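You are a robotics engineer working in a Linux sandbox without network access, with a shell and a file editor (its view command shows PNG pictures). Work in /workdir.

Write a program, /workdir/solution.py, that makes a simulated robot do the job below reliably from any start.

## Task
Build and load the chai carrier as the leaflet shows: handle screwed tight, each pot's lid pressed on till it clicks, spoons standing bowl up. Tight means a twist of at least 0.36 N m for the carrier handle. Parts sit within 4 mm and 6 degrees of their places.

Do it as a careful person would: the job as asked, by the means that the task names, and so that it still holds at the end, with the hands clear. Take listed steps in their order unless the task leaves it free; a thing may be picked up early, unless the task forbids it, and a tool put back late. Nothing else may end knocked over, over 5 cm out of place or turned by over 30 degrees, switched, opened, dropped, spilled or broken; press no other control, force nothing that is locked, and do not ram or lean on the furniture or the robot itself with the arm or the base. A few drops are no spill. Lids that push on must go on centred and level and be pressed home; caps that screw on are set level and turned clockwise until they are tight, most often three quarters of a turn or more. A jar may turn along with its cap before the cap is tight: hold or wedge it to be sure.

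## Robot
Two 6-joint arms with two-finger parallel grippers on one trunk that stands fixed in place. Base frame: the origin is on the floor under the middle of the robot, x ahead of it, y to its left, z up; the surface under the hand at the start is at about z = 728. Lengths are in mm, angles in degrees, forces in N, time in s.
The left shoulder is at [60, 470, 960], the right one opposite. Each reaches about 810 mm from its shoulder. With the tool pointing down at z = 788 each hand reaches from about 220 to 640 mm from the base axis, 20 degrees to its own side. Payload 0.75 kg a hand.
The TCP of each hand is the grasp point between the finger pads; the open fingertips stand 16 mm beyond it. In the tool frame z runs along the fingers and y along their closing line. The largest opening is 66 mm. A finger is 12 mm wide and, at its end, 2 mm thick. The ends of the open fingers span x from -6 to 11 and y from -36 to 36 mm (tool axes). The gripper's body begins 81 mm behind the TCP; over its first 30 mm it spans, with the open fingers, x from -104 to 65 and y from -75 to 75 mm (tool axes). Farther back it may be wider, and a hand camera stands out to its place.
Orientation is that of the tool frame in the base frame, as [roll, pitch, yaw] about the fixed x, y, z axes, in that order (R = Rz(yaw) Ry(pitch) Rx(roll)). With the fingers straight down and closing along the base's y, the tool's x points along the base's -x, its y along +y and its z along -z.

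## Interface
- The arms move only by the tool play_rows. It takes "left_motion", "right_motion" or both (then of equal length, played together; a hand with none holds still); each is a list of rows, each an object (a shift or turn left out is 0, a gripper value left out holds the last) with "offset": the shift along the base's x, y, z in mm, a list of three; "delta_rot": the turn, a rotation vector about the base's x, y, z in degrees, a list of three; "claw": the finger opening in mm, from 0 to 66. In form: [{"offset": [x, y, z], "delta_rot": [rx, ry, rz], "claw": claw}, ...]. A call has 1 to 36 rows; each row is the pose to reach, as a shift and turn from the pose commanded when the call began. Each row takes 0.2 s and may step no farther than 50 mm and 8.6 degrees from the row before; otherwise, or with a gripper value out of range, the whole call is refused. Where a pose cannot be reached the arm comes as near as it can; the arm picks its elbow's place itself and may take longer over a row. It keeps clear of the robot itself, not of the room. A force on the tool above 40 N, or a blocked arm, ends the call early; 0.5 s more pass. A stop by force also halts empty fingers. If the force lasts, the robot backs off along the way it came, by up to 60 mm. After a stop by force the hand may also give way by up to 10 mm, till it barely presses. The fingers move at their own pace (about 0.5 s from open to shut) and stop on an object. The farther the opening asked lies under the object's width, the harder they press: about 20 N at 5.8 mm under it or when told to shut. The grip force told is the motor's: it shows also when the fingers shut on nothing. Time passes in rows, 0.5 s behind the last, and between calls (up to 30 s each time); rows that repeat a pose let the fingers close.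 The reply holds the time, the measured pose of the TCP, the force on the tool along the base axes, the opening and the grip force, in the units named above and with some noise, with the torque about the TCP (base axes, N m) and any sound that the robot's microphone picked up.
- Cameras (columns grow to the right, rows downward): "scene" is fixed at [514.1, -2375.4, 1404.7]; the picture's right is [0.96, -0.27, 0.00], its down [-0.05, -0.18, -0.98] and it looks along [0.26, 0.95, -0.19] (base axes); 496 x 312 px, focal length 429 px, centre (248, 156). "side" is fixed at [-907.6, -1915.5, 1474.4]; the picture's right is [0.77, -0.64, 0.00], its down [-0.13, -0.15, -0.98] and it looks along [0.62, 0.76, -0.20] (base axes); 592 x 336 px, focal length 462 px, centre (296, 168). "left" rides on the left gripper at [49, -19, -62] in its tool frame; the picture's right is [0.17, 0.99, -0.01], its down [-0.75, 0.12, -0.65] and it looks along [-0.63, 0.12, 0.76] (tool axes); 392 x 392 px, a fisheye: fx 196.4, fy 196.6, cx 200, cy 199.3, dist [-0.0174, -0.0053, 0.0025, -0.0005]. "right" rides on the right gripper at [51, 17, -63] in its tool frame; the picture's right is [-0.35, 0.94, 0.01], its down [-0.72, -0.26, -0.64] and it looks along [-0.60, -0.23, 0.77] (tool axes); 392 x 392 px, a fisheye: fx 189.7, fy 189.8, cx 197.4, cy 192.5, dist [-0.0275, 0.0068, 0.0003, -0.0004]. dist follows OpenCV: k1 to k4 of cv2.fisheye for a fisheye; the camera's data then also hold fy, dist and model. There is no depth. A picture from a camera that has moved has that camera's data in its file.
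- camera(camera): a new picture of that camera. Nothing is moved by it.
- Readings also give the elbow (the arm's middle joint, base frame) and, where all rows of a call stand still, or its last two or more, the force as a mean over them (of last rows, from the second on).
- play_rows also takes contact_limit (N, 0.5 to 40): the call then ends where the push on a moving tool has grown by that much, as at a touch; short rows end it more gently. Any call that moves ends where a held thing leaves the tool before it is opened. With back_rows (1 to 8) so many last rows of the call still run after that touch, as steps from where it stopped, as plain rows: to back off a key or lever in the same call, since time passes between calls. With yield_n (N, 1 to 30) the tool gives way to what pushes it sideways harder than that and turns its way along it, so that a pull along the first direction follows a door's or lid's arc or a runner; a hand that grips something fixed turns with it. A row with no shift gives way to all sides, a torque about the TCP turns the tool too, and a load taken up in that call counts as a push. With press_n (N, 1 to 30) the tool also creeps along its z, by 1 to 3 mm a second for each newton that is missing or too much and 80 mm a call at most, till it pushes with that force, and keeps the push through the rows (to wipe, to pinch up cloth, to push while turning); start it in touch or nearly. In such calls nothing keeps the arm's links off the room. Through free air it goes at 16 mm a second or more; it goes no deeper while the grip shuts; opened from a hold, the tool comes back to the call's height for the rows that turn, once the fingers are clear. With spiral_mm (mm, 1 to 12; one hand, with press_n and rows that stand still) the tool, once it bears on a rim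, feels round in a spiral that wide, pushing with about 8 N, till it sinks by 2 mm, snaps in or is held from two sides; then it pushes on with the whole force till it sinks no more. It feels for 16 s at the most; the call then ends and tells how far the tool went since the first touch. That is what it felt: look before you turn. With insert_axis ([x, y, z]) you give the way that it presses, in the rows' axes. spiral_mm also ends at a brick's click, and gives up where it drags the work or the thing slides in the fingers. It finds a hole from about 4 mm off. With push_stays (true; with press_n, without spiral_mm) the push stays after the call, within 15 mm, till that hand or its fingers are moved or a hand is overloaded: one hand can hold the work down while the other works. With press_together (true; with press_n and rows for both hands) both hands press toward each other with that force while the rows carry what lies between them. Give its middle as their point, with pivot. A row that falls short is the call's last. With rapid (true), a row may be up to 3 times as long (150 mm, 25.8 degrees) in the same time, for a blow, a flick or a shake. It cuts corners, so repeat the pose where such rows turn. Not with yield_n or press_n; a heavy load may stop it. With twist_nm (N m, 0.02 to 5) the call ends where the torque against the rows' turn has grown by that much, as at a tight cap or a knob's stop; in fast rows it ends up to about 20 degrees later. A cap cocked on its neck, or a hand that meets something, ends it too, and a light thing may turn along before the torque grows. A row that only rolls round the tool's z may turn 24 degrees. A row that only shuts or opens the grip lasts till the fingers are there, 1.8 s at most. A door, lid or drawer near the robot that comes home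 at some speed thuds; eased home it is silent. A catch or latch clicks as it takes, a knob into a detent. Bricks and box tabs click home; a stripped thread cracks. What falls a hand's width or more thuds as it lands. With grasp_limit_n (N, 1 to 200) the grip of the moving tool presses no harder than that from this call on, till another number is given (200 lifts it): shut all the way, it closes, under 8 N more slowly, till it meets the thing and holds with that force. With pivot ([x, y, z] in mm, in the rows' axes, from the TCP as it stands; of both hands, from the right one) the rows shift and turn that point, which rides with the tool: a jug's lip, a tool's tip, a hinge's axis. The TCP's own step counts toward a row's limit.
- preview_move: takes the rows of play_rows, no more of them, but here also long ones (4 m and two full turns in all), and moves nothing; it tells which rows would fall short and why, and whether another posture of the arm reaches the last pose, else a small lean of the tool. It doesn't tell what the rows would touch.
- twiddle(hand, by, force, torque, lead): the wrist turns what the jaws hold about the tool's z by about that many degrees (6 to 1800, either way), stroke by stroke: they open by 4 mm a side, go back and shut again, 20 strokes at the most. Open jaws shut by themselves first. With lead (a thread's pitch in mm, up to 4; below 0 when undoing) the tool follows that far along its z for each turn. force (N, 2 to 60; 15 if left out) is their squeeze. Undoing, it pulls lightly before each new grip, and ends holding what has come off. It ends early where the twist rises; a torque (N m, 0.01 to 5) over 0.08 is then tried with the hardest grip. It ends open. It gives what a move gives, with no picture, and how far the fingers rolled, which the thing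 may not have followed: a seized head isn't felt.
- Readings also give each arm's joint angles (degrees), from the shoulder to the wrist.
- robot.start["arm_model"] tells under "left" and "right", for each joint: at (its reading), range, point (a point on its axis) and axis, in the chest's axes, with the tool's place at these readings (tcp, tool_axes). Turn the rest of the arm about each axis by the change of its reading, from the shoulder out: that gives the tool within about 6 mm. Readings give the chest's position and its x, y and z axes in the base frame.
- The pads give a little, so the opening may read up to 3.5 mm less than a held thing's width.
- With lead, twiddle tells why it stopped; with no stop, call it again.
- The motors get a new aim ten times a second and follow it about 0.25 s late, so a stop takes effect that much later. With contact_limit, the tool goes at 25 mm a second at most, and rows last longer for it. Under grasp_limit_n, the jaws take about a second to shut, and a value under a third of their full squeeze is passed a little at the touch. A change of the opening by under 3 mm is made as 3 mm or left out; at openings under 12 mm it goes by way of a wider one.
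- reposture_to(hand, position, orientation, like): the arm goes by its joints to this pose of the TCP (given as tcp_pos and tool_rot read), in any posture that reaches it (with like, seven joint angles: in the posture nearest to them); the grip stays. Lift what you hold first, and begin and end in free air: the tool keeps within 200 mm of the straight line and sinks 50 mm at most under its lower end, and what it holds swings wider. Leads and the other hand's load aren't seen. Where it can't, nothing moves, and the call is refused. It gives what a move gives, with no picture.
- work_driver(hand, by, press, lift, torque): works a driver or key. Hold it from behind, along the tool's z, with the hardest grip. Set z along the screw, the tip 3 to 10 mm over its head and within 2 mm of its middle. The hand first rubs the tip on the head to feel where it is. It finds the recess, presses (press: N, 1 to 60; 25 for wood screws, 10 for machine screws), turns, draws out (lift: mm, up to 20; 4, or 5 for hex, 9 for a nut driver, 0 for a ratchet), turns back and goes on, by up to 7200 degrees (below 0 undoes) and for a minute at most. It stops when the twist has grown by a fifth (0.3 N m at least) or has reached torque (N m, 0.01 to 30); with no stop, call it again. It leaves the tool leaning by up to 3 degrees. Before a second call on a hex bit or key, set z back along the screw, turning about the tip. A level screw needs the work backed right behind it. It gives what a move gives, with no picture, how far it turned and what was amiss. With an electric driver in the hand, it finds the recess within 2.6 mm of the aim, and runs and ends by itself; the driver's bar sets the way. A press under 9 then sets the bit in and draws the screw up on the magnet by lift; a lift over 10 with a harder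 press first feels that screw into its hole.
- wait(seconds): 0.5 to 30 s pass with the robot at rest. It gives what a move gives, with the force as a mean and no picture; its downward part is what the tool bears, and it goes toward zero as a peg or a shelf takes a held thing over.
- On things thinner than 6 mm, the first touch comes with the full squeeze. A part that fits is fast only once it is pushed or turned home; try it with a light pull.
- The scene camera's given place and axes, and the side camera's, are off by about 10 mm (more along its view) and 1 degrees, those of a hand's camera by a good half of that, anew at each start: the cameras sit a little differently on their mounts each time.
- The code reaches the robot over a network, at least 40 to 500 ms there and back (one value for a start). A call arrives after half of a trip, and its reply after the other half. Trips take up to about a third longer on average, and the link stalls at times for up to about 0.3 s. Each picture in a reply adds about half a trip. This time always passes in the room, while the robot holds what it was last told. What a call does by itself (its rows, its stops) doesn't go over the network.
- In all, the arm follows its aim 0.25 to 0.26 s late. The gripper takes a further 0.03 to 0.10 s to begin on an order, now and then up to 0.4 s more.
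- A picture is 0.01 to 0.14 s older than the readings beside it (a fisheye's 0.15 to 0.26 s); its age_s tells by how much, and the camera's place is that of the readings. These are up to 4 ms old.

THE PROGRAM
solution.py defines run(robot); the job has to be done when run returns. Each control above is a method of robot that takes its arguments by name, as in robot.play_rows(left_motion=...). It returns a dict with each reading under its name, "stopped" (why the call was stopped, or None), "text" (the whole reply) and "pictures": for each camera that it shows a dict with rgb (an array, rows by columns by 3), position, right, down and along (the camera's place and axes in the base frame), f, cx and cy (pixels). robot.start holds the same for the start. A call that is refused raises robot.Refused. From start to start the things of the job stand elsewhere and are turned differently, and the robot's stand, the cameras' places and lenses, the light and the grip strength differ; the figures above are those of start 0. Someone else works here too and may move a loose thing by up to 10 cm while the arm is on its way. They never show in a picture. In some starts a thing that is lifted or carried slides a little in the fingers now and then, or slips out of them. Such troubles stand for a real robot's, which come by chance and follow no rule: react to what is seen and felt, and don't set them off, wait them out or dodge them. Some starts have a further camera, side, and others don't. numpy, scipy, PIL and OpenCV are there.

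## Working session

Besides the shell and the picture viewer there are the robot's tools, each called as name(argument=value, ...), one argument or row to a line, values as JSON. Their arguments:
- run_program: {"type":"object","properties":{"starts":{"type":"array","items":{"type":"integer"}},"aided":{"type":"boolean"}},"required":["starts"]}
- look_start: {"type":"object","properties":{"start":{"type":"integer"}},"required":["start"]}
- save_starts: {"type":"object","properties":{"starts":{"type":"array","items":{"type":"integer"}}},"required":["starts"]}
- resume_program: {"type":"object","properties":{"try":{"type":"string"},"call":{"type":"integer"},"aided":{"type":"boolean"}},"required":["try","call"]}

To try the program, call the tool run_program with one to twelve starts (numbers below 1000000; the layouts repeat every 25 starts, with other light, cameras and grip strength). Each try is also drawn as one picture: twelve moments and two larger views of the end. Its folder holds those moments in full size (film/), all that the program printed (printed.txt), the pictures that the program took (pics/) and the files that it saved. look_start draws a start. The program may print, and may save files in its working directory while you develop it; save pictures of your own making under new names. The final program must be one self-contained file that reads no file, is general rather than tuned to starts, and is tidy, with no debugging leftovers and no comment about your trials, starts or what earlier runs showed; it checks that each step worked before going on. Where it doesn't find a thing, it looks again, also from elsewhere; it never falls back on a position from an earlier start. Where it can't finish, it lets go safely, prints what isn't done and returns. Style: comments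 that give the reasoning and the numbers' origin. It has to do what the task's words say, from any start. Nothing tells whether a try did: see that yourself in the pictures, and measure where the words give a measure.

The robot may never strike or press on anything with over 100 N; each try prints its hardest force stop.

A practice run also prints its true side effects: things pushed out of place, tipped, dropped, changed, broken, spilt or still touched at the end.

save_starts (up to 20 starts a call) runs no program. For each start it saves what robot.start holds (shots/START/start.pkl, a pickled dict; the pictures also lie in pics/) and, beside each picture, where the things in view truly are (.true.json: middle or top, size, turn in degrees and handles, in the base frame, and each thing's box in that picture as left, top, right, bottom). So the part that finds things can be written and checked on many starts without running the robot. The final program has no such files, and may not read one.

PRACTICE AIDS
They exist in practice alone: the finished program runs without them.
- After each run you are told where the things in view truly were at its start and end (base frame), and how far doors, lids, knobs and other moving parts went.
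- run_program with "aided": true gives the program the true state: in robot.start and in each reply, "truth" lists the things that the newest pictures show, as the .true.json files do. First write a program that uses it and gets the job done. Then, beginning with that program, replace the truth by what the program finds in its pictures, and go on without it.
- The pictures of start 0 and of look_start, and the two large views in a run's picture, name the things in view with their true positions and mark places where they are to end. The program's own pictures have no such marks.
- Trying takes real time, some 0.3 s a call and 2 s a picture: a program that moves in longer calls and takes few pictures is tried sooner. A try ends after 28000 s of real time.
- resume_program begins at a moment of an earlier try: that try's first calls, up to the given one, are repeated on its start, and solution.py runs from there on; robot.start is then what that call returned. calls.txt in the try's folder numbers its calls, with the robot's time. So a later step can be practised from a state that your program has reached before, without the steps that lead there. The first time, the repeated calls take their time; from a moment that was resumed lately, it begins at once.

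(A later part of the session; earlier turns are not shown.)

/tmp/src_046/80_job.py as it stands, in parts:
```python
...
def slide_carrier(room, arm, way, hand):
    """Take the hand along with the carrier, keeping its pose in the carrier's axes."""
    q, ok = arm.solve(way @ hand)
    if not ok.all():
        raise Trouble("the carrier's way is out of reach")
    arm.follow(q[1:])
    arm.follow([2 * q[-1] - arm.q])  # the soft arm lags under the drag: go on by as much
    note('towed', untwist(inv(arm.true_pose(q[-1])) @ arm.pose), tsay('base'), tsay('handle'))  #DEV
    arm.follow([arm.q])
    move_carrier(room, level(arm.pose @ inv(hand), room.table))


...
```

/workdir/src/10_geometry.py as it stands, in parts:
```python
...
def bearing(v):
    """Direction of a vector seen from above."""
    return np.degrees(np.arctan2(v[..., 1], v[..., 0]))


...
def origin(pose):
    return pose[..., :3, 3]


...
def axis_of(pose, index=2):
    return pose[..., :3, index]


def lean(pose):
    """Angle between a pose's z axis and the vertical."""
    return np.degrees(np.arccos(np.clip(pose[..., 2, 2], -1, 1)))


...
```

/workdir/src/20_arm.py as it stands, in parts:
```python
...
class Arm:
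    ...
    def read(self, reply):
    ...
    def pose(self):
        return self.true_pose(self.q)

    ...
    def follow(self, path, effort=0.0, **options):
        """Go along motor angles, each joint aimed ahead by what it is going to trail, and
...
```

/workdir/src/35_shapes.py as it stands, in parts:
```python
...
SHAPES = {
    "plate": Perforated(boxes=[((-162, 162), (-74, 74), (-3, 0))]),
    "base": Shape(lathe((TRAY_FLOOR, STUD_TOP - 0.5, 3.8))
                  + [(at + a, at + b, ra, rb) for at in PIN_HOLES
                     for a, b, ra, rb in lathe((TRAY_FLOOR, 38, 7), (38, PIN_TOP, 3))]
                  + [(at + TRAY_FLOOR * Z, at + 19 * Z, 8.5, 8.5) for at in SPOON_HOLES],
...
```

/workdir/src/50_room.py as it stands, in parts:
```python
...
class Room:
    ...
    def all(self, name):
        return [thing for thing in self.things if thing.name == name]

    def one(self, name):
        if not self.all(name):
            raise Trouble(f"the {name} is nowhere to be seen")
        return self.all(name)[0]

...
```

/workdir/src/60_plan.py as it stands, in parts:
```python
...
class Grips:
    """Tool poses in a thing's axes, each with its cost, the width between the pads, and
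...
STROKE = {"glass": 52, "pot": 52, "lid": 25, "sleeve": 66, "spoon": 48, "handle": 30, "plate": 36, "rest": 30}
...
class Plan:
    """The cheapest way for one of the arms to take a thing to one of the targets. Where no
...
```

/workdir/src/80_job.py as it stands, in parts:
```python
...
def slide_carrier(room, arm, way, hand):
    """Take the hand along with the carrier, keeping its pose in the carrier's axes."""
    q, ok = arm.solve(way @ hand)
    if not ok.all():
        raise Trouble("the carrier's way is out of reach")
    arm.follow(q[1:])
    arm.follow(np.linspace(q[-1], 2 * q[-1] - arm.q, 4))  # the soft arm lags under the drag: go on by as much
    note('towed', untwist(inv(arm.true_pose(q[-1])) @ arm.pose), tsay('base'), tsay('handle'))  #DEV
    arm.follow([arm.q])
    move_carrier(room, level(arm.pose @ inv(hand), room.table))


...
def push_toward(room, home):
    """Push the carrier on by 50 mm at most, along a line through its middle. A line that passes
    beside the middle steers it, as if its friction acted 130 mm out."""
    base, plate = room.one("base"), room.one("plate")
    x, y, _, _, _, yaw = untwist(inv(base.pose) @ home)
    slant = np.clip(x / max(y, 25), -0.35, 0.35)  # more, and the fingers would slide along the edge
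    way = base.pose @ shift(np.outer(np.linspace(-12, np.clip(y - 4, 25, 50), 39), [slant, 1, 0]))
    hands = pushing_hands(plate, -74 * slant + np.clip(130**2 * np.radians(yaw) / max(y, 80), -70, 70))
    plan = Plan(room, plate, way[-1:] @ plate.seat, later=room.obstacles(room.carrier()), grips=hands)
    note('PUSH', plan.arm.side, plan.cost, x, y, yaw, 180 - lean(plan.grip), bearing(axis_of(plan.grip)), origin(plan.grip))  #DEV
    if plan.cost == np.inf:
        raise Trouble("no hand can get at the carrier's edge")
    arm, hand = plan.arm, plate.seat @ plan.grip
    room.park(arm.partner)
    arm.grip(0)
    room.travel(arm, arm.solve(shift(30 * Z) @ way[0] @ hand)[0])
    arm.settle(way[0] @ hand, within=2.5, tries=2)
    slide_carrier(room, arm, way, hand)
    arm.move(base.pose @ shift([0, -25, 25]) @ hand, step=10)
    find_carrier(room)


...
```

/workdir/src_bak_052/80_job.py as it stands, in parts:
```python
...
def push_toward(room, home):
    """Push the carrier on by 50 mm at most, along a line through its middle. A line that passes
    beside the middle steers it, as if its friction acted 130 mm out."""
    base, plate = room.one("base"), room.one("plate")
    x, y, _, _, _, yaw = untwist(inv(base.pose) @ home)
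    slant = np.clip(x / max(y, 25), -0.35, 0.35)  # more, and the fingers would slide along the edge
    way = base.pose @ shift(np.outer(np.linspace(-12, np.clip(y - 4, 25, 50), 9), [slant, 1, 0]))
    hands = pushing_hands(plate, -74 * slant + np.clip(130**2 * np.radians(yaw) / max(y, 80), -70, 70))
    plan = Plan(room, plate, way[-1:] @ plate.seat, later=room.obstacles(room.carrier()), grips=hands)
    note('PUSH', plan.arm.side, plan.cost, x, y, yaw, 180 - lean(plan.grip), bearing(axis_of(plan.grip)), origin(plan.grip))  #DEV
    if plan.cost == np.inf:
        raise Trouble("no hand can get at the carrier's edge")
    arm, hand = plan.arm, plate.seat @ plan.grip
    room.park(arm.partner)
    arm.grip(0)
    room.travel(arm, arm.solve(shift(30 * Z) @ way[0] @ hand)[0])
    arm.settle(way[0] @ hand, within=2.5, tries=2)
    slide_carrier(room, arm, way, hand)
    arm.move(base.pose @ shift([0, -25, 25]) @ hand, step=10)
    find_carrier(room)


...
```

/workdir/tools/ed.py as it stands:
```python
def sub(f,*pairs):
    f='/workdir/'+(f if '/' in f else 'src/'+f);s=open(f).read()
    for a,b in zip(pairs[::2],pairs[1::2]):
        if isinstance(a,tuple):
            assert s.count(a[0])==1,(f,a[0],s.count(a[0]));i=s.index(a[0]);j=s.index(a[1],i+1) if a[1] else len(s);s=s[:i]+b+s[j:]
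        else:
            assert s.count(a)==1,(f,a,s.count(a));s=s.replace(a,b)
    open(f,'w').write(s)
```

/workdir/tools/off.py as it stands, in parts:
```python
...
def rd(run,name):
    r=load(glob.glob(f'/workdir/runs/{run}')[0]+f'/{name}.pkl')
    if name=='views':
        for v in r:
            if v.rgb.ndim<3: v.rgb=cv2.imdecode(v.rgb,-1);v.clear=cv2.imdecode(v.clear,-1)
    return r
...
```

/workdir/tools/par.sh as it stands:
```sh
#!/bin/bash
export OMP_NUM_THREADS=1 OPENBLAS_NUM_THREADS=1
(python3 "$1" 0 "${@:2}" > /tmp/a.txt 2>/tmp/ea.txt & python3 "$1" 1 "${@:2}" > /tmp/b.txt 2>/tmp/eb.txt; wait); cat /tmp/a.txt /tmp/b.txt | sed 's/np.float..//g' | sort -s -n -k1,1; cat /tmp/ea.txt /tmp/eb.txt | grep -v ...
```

View /workdir/view/a.png

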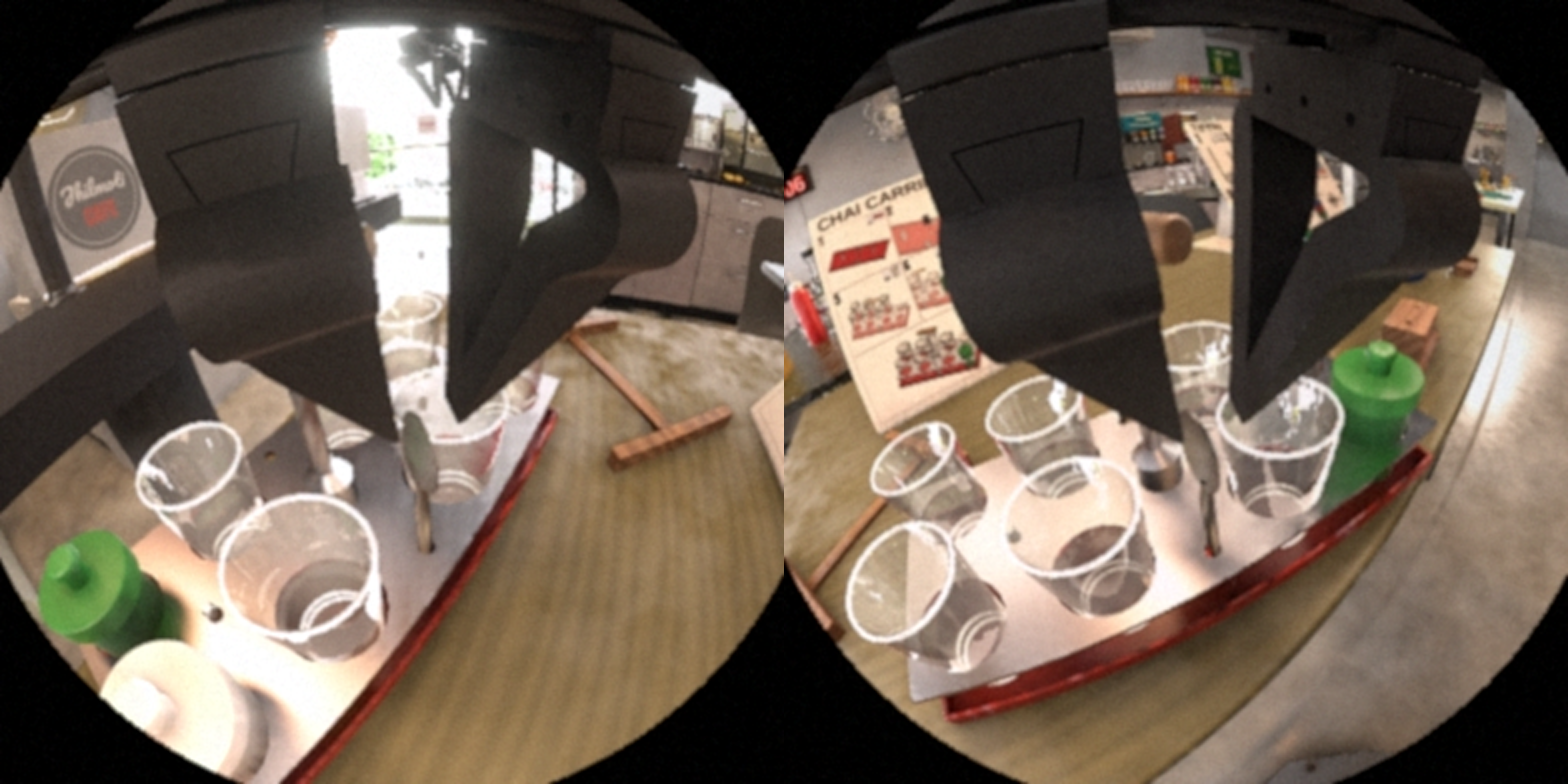

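```bash
cd /workdir/tools; cat > e.py <<'EOF'
from ed import *
sub('80_job.py', '''    arm.follow(np.linspace(q[-1], 2 * q[-1] - arm.q, 4))  #''', '''    arm.follow([2 * q[-1] - arm.q])  #''',
'''25, 50), 39)''', '''25, 50), 9)''')
EOF
python3 e.py; cat > x.py <<'EOF'
exec(open('off.py').read())
G=Grips((104*Z,np.arange(0,180,10),np.arange(0,85,7),9,8,34,0))
STROKE['spoon']=3
seen=set();runs=[]
for d in sorted(glob.glob('/workdir/runs/0[45]*/ck_18.pkl'),reverse=True):
    run=d.split('/')[-2];s=int(run.split('start')[1])
    _,room=rd(run,'ck_18');key=(s%25,*np.round(origin(room.homes['base'])[:2]/45))
    if key in seen: continue
    seen.add(key);runs.append((key,run,room))
for key,run,room in sorted(runs,key=lambda r:r[0])[int(sys.argv[1])::2]:
    for t in room.things: t.shape=SHAPES[t.kind]
    out=[]
    for sp in sorted(room.all('spoon'),key=lambda t:-origin(t.seat)[1]):
        p=Plan(room,sp,sp.pose[None],grips=Grips((104*Z,np.arange(0,360,10),np.arange(0,85,7),9,8,34,0)))
        out.append(f"{p.arm.side[0]} {p.cost:.1f} t{180-lean(sp.pose@p.grip):.0f} a{bearing(axis_of(sp.pose@p.grip)):.0f}")
    print(key[0],run[-3:],origin(room.one('base').pose)[:2].round(),*out,sep=' | ',flush=True)
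EOF
./par.sh x.py | sort -n
```

```text
0 | 200 | [551.   7.] | r 3.3 t49 a69 | l 0.7 t21 a-31
1 | 201 | [561. -45.] | r 5.6 t56 a82 | r 0.8 t21 a12
2 | 177 | [552.  28.] | l 3.5 t49 a-75 | l 0.8 t28 a-35
2 | 227 | [535. -29.] | r 2.7 t49 a76 | r 0.8 t21 a6
2 | 377 | [526. 479.] | l 1.0 t14 a-122 | l 0.6 t14 a8
2 | 402 | [ 592. -479.] | r 1.7 t42 a65 | r 0.7 t21 a-45
3 | 203 | [548.  70.] | l inf t0 a114 | l 0.5 t14 a-46
4 | 204 | [544.   9.] | l 3.8 t49 a-75 | l 0.9 t28 a-35
5 | 205 | [548. -12.] | r 4.7 t49 a71 | l 0.8 t28 a-59
6 | 181 | [515.  13.] | l 2.5 t49 a-80 | r 0.7 t28 a50
7 | 207 | [ 479. -120.] | r 1.0 t28 a99 | r 0.5 t14 a-11
8 | 208 | [540. -55.] | r 2.6 t49 a77 | r 0.7 t21 a7
9 | 159 | [593. -80.] | r 5.3 t49 a71 | r 0.8 t21 a11
9 | 209 | [546. -24.] | r 3.4 t49 a77 | r 0.9 t28 a27
10 | 210 | [536. 110.] | l 1.6 t35 a-87 | l 0.6 t21 a3
11 | 211 | [566.  29.] | l inf t0 a-73 | l 0.7 t21 a-53
12 | 187 | [531.  13.] | l 2.8 t49 a-72 | l 0.8 t28 a-32
13 | 188 | [499.  32.] | l 4.0 t56 a-97 | l 0.4 t14 a-47
14 | 189 | [550.   6.] | l 2.1 t42 a-66 | r 0.8 t21 a44
15 | 165 | [558. -26.] | r 3.5 t56 a72 | r 0.8 t28 a32
15 | 190 | [567. -31.] | l inf t0 a127 | r 0.7 t21 a57
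16 | 191 | [539. 146.] | l 2.8 t49 a-95 | l 0.4 t7 a-15
17 | 192 | [558.  33.] | l 5.2 t56 a-75 | l 0.7 t21 a-25
18 | 168 | [577.  34.] | l 4.3 t56 a-68 | l 0.9 t28 a-18
18 | 193 | [593. -66.] | l inf t0 a-51 | r 0.7 t21 a19
19 | 194 | [550.   2.] | r 4.9 t56 a74 | l 0.7 t21 a-56
20 | 195 | [ 584. -112.] | r 2.7 t49 a72 | r 0.7 t21 a2
21 | 171 | [588.  54.] | l inf t0 a63 | l 0.7 t21 a-57
22 | 822 | [590.  43.] | l inf t0 a111 | l 0.8 t28 a-49
23 | 198 | [ 605. -109.] | r 4.4 t56 a72 | r 0.7 t21 a12
23 | 248 | [ 556. -112.] | r 2.5 t49 a77 | r 0.7 t21 a-3
24 | 174 | [565. -30.] | r 4.0 t56 a74 | r 0.8 t28 a34
24 | 199 | [566. -22.] | r 3.9 t56 a65 | r 0.9 t28 a25
```

```bash
cd /workdir && wc -l src/* && cat build.sh && cat exp/full.py && cat exp/r.py && cat src/90_run.py
```

```text
   142 src/10_geometry.py
   219 src/20_arm.py
   240 src/30_view.py
   182 src/35_shapes.py
   156 src/40_calib.py
   190 src/45_find.py
   232 src/50_room.py
   166 src/55_survey.py
   173 src/60_plan.py
   364 src/70_skills.py
   395 src/80_job.py
    79 src/90_run.py
    88 src/dev.py
  2626 total
#!/bin/bash
# build.sh exp/file.py -> dev build ; build.sh -> final build
cd /workdir
if [ -n "$1" ]; then cat src/[0-9]*.py src/dev.py "$@" > solution.py; else cat src/[0-9]*.py | grep -v '#DEV' > solution.py; fi
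python3 -c "exec(open('solution.py').read())"
RESUME=('051_start198',17)
# --------------------------------------------------------------------------------------
# Running the steps, and recovering from trouble.
# --------------------------------------------------------------------------------------
def set_aside(room, arm):
    """Put what is held back where it came from, or else on any free spot."""
    thing = arm.held
    turns = ANY_TURN if thing.kind in ROUND else HALF_TURN
    spots = arm.taken_from[None]
    if thing.kind not in ("plate", "spoon"):  # these two go nowhere but on their rest or block
        spots = spots[clearance(spots, thing.shape.pieces, room.obstacles()) > 0]
        spots = np.vstack([spots, free_spots(room, thing, room.obstacles())])
    put_down(room, arm, best_place(room, arm, (spots[:, None] @ turns).reshape(-1, 4, 4)))


def set_down_anyhow(room, arm):
    """The last resort: go over the spot that the thing came from, if there is a way, and lower
    it till it rests on whatever is below, or as far as the arm can."""
    arm.guess_command()
    arm.fix_command()
    hands = np.array([arm.taken_from @ inv(arm.in_hand), arm.taken_at])  # as it stood, or as it was taken
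    q, ok = arm.solve(shift(np.outer((0, 30, 70, 120, 200), Z)) @ hands[:, None])
    for goal in [goal for goal in q[:, 1:][ok[:, 1:] & ok[:, :1]] if room.route(arm, goal) is not None][:1]:
        with contextlib.suppress(Trouble):
            room.travel(arm, goal)
    if arm.held:
        lowest = apply(arm.pose @ arm.in_hand, arm.held.shape.corners)[:, 2].min()
        with contextlib.suppress(Trouble):
            lower(arm, shift((room.table - lowest) * Z) @ arm.pose)
    release(arm)


def clear_hands(room):
    """Let go of everything without dropping it, and take the hands away."""
    for arm in sorted(room.arms, key=lambda arm: bool(arm.held and arm.held.seat is None)):
        for unload in (set_aside, set_aside, set_down_anyhow, set_down_anyhow):
            try:
                if arm.held and arm.held.seat is None:
                    unload(room, arm)
                elif not room.is_parked(arm):
                    release(arm)
                room.park(arm)
                break
            except Exception as trouble:
                note('CLEARING', repr(trouble), '>'.join(f.name for f in traceback.extract_tb(trouble.__traceback__)[1:]))  #DEV
                print(f"While clearing the {arm.side} hand: {trouble}.")
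                room.failed.append(arm.pose)


TRIES = 5


def attempt(robot, room, what, step, *args):
    """Do a step; after trouble, let go, see how things stand now, and try again."""
    for tries in range(TRIES):
        try:
            if tries and room.ground is not None:
                look_again(room, everywhere=tries > 1)
            step(room, *args)
            checkpoint(room)  #DEV
            room.failed, room.reserve = [], RESERVE
            return True
        except Exception as trouble:  # also a refused call, or a fit that breaks down on some picture
            print(f"Trouble with {what}: {trouble}.")
            note('TROUBLE', type(trouble).__name__, 'at', '>'.join(f.name for f in traceback.extract_tb(trouble.__traceback__)[1:]))  #DEV
            room.failed += [arm.pose for arm in room.arms if not room.is_parked(arm)]
            clear_hands(room)
    return False


def run(robot):
    room = Room(robot)
    steps = [("the parts found", prepare)] + STEPS
    room, steps = resume(robot, room, steps)  #DEV
    while steps and (attempt(robot, room, *steps[0]) or steps[0][1] is clear_way):  # that one can wait
        steps.pop(0)
    if len(steps) > 1 and room.homes and attempt(robot, room, *steps[-1]):  # tidy up all the same
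        steps.pop()
    clear_hands(room)
    print("Not done: " + "; ".join(step[0] for step in steps) + "." if steps else "The carrier is built and loaded.")
```

```bash
cd /workdir && cat src/80_job.py
```

```text
# --------------------------------------------------------------------------------------
# The job.
# --------------------------------------------------------------------------------------
CARRIER_BODY = box((-165, 165), (-77, 77), (0, PLATE_SEAT))


def sink_plate(room, arm, target):
    """Lower the plate over the stud and then the pins; tells whether it got there. Where it
    lands on them it is stirred, aimed 5 mm deeper, which makes some 2 N. A harder push tips it
    in the fingers while the hand sinks on, so only the camera can tell how far it has got."""
    plate = arm.held
    for height in (60, 36, 36, 36):
        room.travel(arm, arm.solve(shift(height * Z) @ target @ inv(arm.in_hand))[0])
        check_hold(room, arm)
        if height < 40 and lean(plate.pose) < 3:
            break
    hand = inv(level(plate.pose, origin(plate.pose)[2])) @ arm.pose  # a slight sag is left as it is
    arm.settle(shift(32 * Z) @ target @ hand, within=0.6)
    circles = [shift(radius * heading(np.arange(0, 361, 40))) for radius in (1, 1.6, 2.2, 3)]
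    turns = [turn(2, angle * np.array([0.5, 1, 0, -0.5, -1])) for angle in (0.6, 1.2, 2)]
    for top, stirs in ((STUD_TOP, circles), (PIN_TOP, turns)):
        landed = top + 3 - PLATE_SEAT  # the plate is 3 mm thick
        goal = shift((landed - 5) * Z) @ target
        for stir in (*stirs, None):
            arm.move(shift(-1.5 * Z) @ goal @ hand, step=2.5)
            check_hold(room, arm)
            note('SINK', landed, (origin(arm.pose) - origin(target @ hand)), untwist(inv(target) @ plate.pose), rel('ring plate'))  #DEV
            if (origin(plate.pose) - origin(target))[2] < landed - 2:
                break
            if stir is None or lean(plate.pose) > 10:
                arm.move(shift(36 * Z) @ target @ hand, step=5)
                return False
            arm.follow(arm.solve(goal @ stir @ hand)[0])
    arm.move(target @ hand, step=2.5)
    return True


def lift_plate(room, plan, sagging):
    """Lift the plate till its lowest edge is clear of the rest. One that is to sag is held
    lightly meanwhile, so that it does so now, with that edge on the rest, and not on the way."""
    arm, plate, loosest = plan.arm, plan.thing, 20
    grasp(room, plan)
    for _ in range(10):
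        if apply(plate.pose, plate.shape.corners)[:, 2].min() < room.table + PLATE_REST + 8:
            arm.move(shift(25 * Z) @ arm.pose, step=5, grasp_limit_n=20 if sagging else 200)
        elif sagging and lean(arm.in_hand) > 180 - 34 and loosest > 8:
            loosest -= 4
            arm.grip(0, grasp_limit_n=loosest)
        else:
            break
        check_hold(room, arm)
    arm.grip(0, grasp_limit_n=200)


def fit_plate(room):
    """The held plate hides the base, so the empty hand goes there first to measure it. From
    then on the other hand's camera tells by how much the base has moved."""
    base, plate = room.one("base"), room.one("plate")
    seats = shift(PLATE_SEAT * Z) @ HALF_TURN
    sagging = min(arm.strength() for arm in room.arms) < FIRM_GRIP
    plan = Plan(room, plate, base.pose @ seats, grips=SAGGING_GRIPS if sagging else None)
    arm, views = plan.arm, []
    find_carrier(room, arm.partner)
    watched = base.pose
    get_ready(room, plan)
    for rise in (85, 35):
        room.travel(arm, room.raised(arm, arm.solve(plan.target @ plan.end_grip)[0], rise)[-1])
        views.append(arm.look())
    if not locate_carrier(room, views, STUD_TOP * Z):
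        raise Trouble("the base is not where it was")
    correction = base.pose @ inv(watched)
    note('correction', sagging, untwist(inv(watched) @ base.pose))  #DEV
    lift_plate(room, plan, sagging)
    aside = arm.q
    for aim in AIMS:
        room.travel(arm, aside)
        move_carrier(room, inv(correction) @ base.pose)
        find_carrier(room, arm.partner)
        room.park(arm.partner)
        note('watched', untwist(inv(watched) @ base.pose), tsay('base'))  #DEV
        move_carrier(room, correction @ (base.pose if apart(base.pose, watched) > 1.5 else watched))
        target = best_place(room, arm, base.pose @ seats)
        if sink_plate(room, arm, shift(aim) @ target):
            break
    else:
        raise Trouble("the plate does not go over the stud and the pins")
    release(arm)
    found = refit(Thing("plate", target), [arm.look()], slack=(6, 6, 6, 4, 4, 4), reaches=(10, 8, 6, 4, 3, 2))
    plate.pose, off = found.pose, untwist(inv(target) @ found.pose)
    note('INSPECT plate', found.merit, off, rel('ring plate'))  #DEV
    if found.merit < 1 or abs(off[2]) > 4.5 or norm(off[3:5]) > 2.5:  # on one pin it would lean by 3 degrees
        raise Trouble("the plate does not lie flat on the sleeve")
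    plate.seat = inv(base.pose) @ target
    move_carrier(room, level(plate.pose @ inv(plate.seat), origin(base.pose)[2]))


def straight_way(start, goal, step):
    return np.array([between(start, goal, part) for part in np.linspace(0, 1, int(apart(start, goal) / step) + 2)])


def tow_way(room, goal):
    """Poses by which the carrier slides to about the goal, keeping as far as it can from
    what stands beside its way. Found stage by stage on a lattice."""
    line = straight_way(room.one("base").pose, goal, 8)
    side, yaw = combos(np.arange(-60, 61, 4), np.arange(-22.5, 23, 1.5))
    poses = line[:, None] @ shift(np.outer(side, X)) @ turn(2, yaw)
    others = room.obstacles(room.carrier() + room.all("rest"))
    gaps = np.array([clearance(row, [CARRIER_BODY], others) for row in poses])
    costs = np.exp(-gaps / 4) + 0.01 * ((side / 30)**2 + (yaw / 10)**2)

    def excess(arm, points, reach):
        return np.maximum(norm((points - origin(arm.shoulder))[..., :2]) - reach, 0)

    # In the end, one hand has to stand upright over the stud, and one that reaches the spoons
    # has to get round behind the handle. The reaches follow from the arm's links.
    ends, spoons = poses[-1], room.one("block").middle
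    costs[-1] = 4 * costs[-1] + 0.1 * np.min([excess(arm, origin(ends), 555) for arm in room.arms], 0) + 0.02 * np.min(
        [excess(arm, spoons, 740) + excess(arm, origin(ends @ shift([-150 * arm.sign, 58, 0])), 530) for arm in room.arms], 0)
    steps = cdist(*[np.c_[side / 4, yaw / 1.5]] * 2)
    steps = np.where(steps < 1.5, 0.004 * steps, np.inf)
    total, came = np.where((side == 0) & (yaw == 0), 0, np.inf), []
    for cost in costs[1:]:
        came.append((total + steps).argmin(1))
        total = (total + steps).min(1) + cost
    way = [total.argmin()]
    for before in came[::-1]:
        way.insert(0, before[way[0]])
    note('tow gap', gaps[np.arange(len(way)), way].min())  #DEV
    return poses[np.arange(len(way)), way]


def slide_carrier(room, arm, way, hand):
    """Take the hand along with the carrier, keeping its pose in the carrier's axes."""
    q, ok = arm.solve(way @ hand)
    if not ok.all():
        raise Trouble("the carrier's way is out of reach")
    arm.follow(q[1:])
    arm.follow([2 * q[-1] - arm.q])  # the soft arm lags under the drag: go on by as much
    note('towed', untwist(inv(arm.true_pose(q[-1])) @ arm.pose), tsay('base'), tsay('handle'))  #DEV
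    arm.follow([arm.q])
    move_carrier(room, level(arm.pose @ inv(hand), room.table))


def rest_spots(room, stations, spots=None):
    """Where the plate's rest may go, on the given spots or anywhere free, and what will be in
    the way when it is taken from there: the carrier at the stations, with its handle and with
    the glasses, or with the pots too if the glasses are in by now."""
    rest, filled = room.one("rest"), BIG_HOLES[:6 if room.loose("glass") else 8]
    load = np.vstack([SHAPES["base"].spheres, SHAPES["plate"].spheres + [0, 0, PLATE_SEAT, 0],
                      rod(40 * Z, 150 * Z, 6, 10), spheres(ring(172 * Z, 32, 16)[:, :3], 10)]
                     + [rod(hole + 30 * Z, hole + 80 * Z, 33, 15) for hole in filled])
    later = np.vstack([room.obstacles(room.carrier() + [rest])]
                      + [spheres(apply(pose, load[:, :3]), load[:, 3]) for pose in stations])
    if spots is None:
        spots = free_spots(room, rest, later, 4)
    return (spots[:, None] @ HALF_TURN).reshape(-1, 4, 4), later


def move_rest(room, stations, spots=None, limit=None):
    """Put the rest elsewhere; with a limit, only if that can be done at a lower cost."""
    spots, later = rest_spots(room, stations, spots)
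    plan = Plan(room, room.one("rest"), spots, later=later)
    if limit is None or plan.cost < limit:
        pick(room, plan)
        put_down(room, plan.arm, plan.target)


def rests_in_way(room, way):
    return [rest for rest in room.all("rest") if clearance(way, [CARRIER_BODY], rest.spheres()).min() < 0]


def tow_plan(room, arm, way):
    plate = room.one("plate")
    others = room.obstacles(room.carrier() + rests_in_way(room, way))
    return Plan(room, plate, way[-1:] @ plate.seat, [arm], others, grips=WEB_GRIPS)


def tow(room, arm, way):
    """Pull the carrier along by its plate. Should the fingers lose it, they take it anew,
    since half way the carrier leaves no spot for the rest in the other hand."""
    base, goal = room.one("base"), way[-1]
    for _ in range(3):
        try:
            grasp(room, tow_plan(room, arm, way))
            slide_carrier(room, arm, way, inv(way[0]) @ arm.pose)
        except Trouble as trouble:
            print(f"While pulling the carrier: {trouble}.")
            room.failed.append(arm.pose)
        release(arm, 20)
        if not locate_carrier(room, [arm.look()]):
            find_carrier(room, arm)
        if apart(base.pose, goal) < 25:
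            return room.park(arm)
        way = tow_way(room, goal)
    raise Trouble("the carrier does not come along")


def bring_near(room):
    """The base stands too far off for an upright hand, so it takes the place of the rest: one
    hand holds the rest up while the other pulls the carrier by its plate."""
    base = room.one("base")
    if not room.homes:
        room.wanted["rest"] = 1
        take_stock(room, [view for arm in room.arms for view in room.look_at(arm, room.centre)], patch(room.centre, 200))
        room.homes = {name: level(room.one(name).pose, room.table) for name in ("rest", "base")}
    if len(room.arms) == 1:  # then it stands right before that arm
        return
    near, far = room.homes["rest"], room.homes["base"]
    # Nearer than x = 358, a hand would not fit between the carrier and the robot's deck.
    goal = between(near, far, max(358 - origin(near)[0], 0) / (origin(far) - origin(near))[0])
    rest, way = room.one("rest"), tow_way(room, goal)
    if apart(way[0], way[-1]) < 25:
        return
    pulls = {arm: tow_plan(room, arm, way).cost for arm in room.arms}
    spots, later = rest_spots(room, way[-1:])
    lift = min((Plan(room, rest, spots, [arm], later) for arm in room.arms), key=lambda plan: plan.cost + pulls[plan.arm.partner])
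    cost = lift.cost + pulls[lift.arm.partner]
    if cost > 7 and rests_in_way(room, way):  # one of the hands is hard put to it: is there room beside the way?
        move_rest(room, way[::-4], limit=cost - min(pulls.values()))
    if not rests_in_way(room, way):
        return tow(room, min(pulls, key=pulls.get), way)
    pick(room, lift)
    room.park(lift.arm)
    tow(room, lift.arm.partner, way)
    spots, later = rest_spots(room, [base.pose])
    put_down(room, lift.arm, best_place(room, lift.arm, np.vstack([spots, [lift.target]]), later))


def pushing_hands(plate, best):
    """Poses of the shut fingers in touch with the plate's near edge: at the best spot along
    it, or else at those where the load leaves most room."""
    hands = Grips(*[([x, -84, -11], np.arange(20, 161, 10), TILTS[1:9], 16, 0, 0, abs(x - best) / 15)
                    for x in (best, 0, -85, 85)])
    for _ in range(4):
        gaps = clearance(hands.poses, finger_pieces(0), rod([-120, -74, -2], [120, -74, -2], 0, 2))
        hands.poses = shift(np.outer(gaps, Y)) @ hands.poses
    hands.poses = inv(plate.seat) @ shift(PLATE_SEAT * Z) @ hands.poses  # the plate may lie either way round
    return hands


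def push_toward(room, home):
    """Push the carrier on by 50 mm at most, along a line through its middle. A line that passes
    beside the middle steers it, as if its friction acted 130 mm out."""
    base, plate = room.one("base"), room.one("plate")
    x, y, _, _, _, yaw = untwist(inv(base.pose) @ home)
    slant = np.clip(x / max(y, 25), -0.35, 0.35)  # more, and the fingers would slide along the edge
    way = base.pose @ shift(np.outer(np.linspace(-12, np.clip(y - 4, 25, 50), 9), [slant, 1, 0]))
    hands = pushing_hands(plate, -74 * slant + np.clip(130**2 * np.radians(yaw) / max(y, 80), -70, 70))
    plan = Plan(room, plate, way[-1:] @ plate.seat, later=room.obstacles(room.carrier()), grips=hands)
    note('PUSH', plan.arm.side, plan.cost, x, y, yaw, 180 - lean(plan.grip), bearing(axis_of(plan.grip)), origin(plan.grip))  #DEV
    if plan.cost == np.inf:
        raise Trouble("no hand can get at the carrier's edge")
    arm, hand = plan.arm, plate.seat @ plan.grip
    room.park(arm.partner)
    arm.grip(0)
    room.travel(arm, arm.solve(shift(30 * Z) @ way[0] @ hand)[0])
    arm.settle(way[0] @ hand, within=2.5, tries=2)
    slide_carrier(room, arm, way, hand)
    arm.move(base.pose @ shift([0, -25, 25]) @ hand, step=10)
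    find_carrier(room)


def clear_way(room, limit=None):
    """Take the rest out of the carrier's way home. This is tried as soon as the glasses have
    left room for it, since pots are handed from arm to arm on that ground."""
    base = room.one("base")
    way = straight_way(base.pose, room.homes["base"], 40)
    if rests_in_way(room, way):
        move_rest(room, [*(way @ shift(12 * X)), *(way @ shift(-12 * X)), base.pose @ shift(-50 * Y)], limit=limit)


def put_back(room):
    """Push the carrier home, since a grip on the handle might work it loose; then bring the
    rest home. The task allows 50 mm, of which half is left for errors."""
    base, rest, homes = room.one("base"), room.one("rest"), room.homes
    for _ in range(10):
        _, y, _, _, _, yaw = untwist(inv(base.pose) @ homes["base"])
        if y < (18 if abs(yaw) < 15 else -5):  # one that is askew may go a little beyond
            break
        clear_way(room)
        push_toward(room, homes["base"])
    if apart(base.pose, homes["base"]) > 40:
        raise Trouble("the carrier has not got back to its place")
    if apart(rest.pose, homes["rest"]) > 30:
        spots = homes["rest"] @ shift(box((0, -15, 15), (0, -15, 15), [0]))
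        gaps = clearance(spots, rest.shape.pieces, room.obstacles([rest]))
        move_rest(room, [base.pose], spots[:1] if gaps[0] > 20 else spots[gaps >= min(gaps.max(), 6)])


# The task asks for 0.36 N m. The wrist's own friction reads as 0.1 more, and a margin is added.
TIGHT = 0.62
PITCH = 1.25  # an M8 thread


def turn_bar(arm, push):
    """One stroke clockwise, a call at a time since a thread comes tight within a few degrees.
    Gives the twist at its end."""
    arm.follow([arm.q], effort=pushing(arm, -push * Z))
    twist_felt = 0.0
    while twist_felt < TIGHT and arm.q[5] < 156:
        arm.play([arm.command @ turn(2, min(16 if twist_felt < 0.2 else 2.5, 160 - arm.q[5]))])
        twist_felt = arm.reply[arm.side + "_torque"][2]
        if twist_felt > .17: note('twist', arm.q[5], *feel(arm), tsay('handle'), tsay('base'))  #DEV
    arm.follow([arm.q - 0.5 * np.eye(6)[5]])
    return twist_felt


def on_bar(arm, handle):
    """The upright grip on the handle's bar that leaves the wrist most room to turn it."""
    grips = [frame(apply(handle.pose, (BAR_HEIGHT + 3) * Z), -Z, way * axis_of(handle.pose, 0)) for way in (1, -1)]
    q, ok = arm.solve(np.array(grips))
    return grips[np.where(ok & (q[:, 5] > -160), q[:, 5], np.inf).argmin()]


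def stand_handle(room, handle, height, along):
    """Note how high the handle stands on the stud, and which way its bar points."""
    base = room.one("base")
    handle.seat = shift(height * Z) @ turn(2, bearing(along) - bearing(axis_of(base.pose, 0)))
    handle.pose = base.pose @ handle.seat


def find_bar(room, arm, handle):
    """Look how the handle stands on the stud; it may have turned any way."""
    views, height = [arm.look()], origin(handle.seat)[2]
    found = max((refit(Thing("handle", handle.pose @ turn(2, yaw)), views, slack=(5, 5, 3, 1, 1, 12))
                 for yaw in range(0, 180, 9)), key=lambda found: found.merit)
    note('bar', found.merit, apply(inv(room.one("base").pose), origin(found.pose)), bearing(axis_of(found.pose, 0)), tsay('handle'))  #DEV
    record('seen', views[0].index, 'handle', found.pose)  #DEV
    if found.merit < 1:
        if height > PLATE_SEAT:  # it has not been turned yet, so it may have toppled
            handle.seat, room.in_work = None, handle
        raise Trouble("the handle is not seen on the stud")
    stand_handle(room, handle, height, axis_of(found.pose, 0))
    handle.pose = found.pose


def screw_on_handle(room):
    """One hand holds the carrier by its plate while the other turns the bar from above. A hand
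    that works alone presses the carrier onto the table instead: 8 N hold it against some 1 N m."""
    insert(room, "handle", THREAD_START * Z)
    handle, plate = room.one("handle"), room.one("plate")
    arm = room.nearest_arm(handle.middle)
    holders = [other for other in room.arms if other is not arm]
    if holders:
        room.fixtures.append(rod(apply(handle.pose, 270 * Z), apply(handle.pose, 370 * Z), 130, 30))  # the turning hand
        plan = Plan(room, plate, plate.pose[None], holders, grips=WEB_GRIPS)
        room.fixtures.pop()
        grasp(room, plan)
    arm.grip(44)
    room.travel(arm, arm.solve(shift(BACK * Z) @ on_bar(arm, handle))[0])
    find_bar(room, arm, handle)
    goal = on_bar(arm, handle)
    room.travel(arm, arm.solve(shift(BACK * Z) @ goal)[0])
    for _ in range(14):  # half a turn each; the thread is about four turns long
        arm.move(goal, step=10)
        arm.settle(goal, within=1.2, tries=2)
        if not 13 < arm.grip(0) < 23:
            raise Trouble("the fingers missed the handle's bar")
        begin = arm.q[5]
        tight = turn_bar(arm, 3 if holders else 8) >= TIGHT
        note('stroke', arm.q[5], origin(arm.pose) - origin(goal), *feel(arm), tsay('handle'), tsay('base'))  #DEV
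        goal = goal @ turn(2, arm.q[5] - begin) @ shift((arm.q[5] - begin) / 360 * PITCH * Z)
        stand_handle(room, handle, PLATE_SEAT, axis_of(goal, 0))
        arm.grip(44)
        arm.move(shift(32 * Z) @ goal, step=12)
        if tight:
            break
        arm.follow(np.linspace(arm.q, arm.q - 180 * np.eye(6)[5], 24))
        goal = goal @ turn(2, 180)
    if holders:
        release(holders[0], 20)
        move_carrier(room, plate.pose @ inv(plate.seat))
    else:
        find_carrier(room)
    if not tight:
        raise Trouble("the handle turns but does not come tight")


# The leaflet's steps. Far holes are filled before near ones, which would be in the hand's way.
POTS = (("white", 40), ("green", -40))
STEPS = [
    ("the sleeve on the stud", insert, "sleeve", TRAY_FLOOR * Z),
    ("the ring plate on the base", fit_plate),
    ("the carrier within reach", bring_near),
    ("the handle screwed on tight", screw_on_handle),
    *[(f"glass {i + 1} in its hole", insert, "glass", spot)
      for i, spot in enumerate(box((50, -50, -128), (40, -40), [TRAY_FLOOR]))],
    ("the plate's rest out of the way", clear_way, np.inf),
    *[(f"the {colour} pot in its hole", insert, colour + " pot", [128, y, TRAY_FLOOR]) for colour, y in POTS],
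    *[(f"the {colour} lid pressed on", insert, colour + " lid", [128, y, 66]) for colour, y in POTS],
    *[(f"the {which} spoon in its hole", insert, "spoon", [0, y, SPOON_SEAT]) for which, y in (("far", 58), ("near", -58))],
    ("the carrier and the plate's rest back in their places", put_back),
]
```

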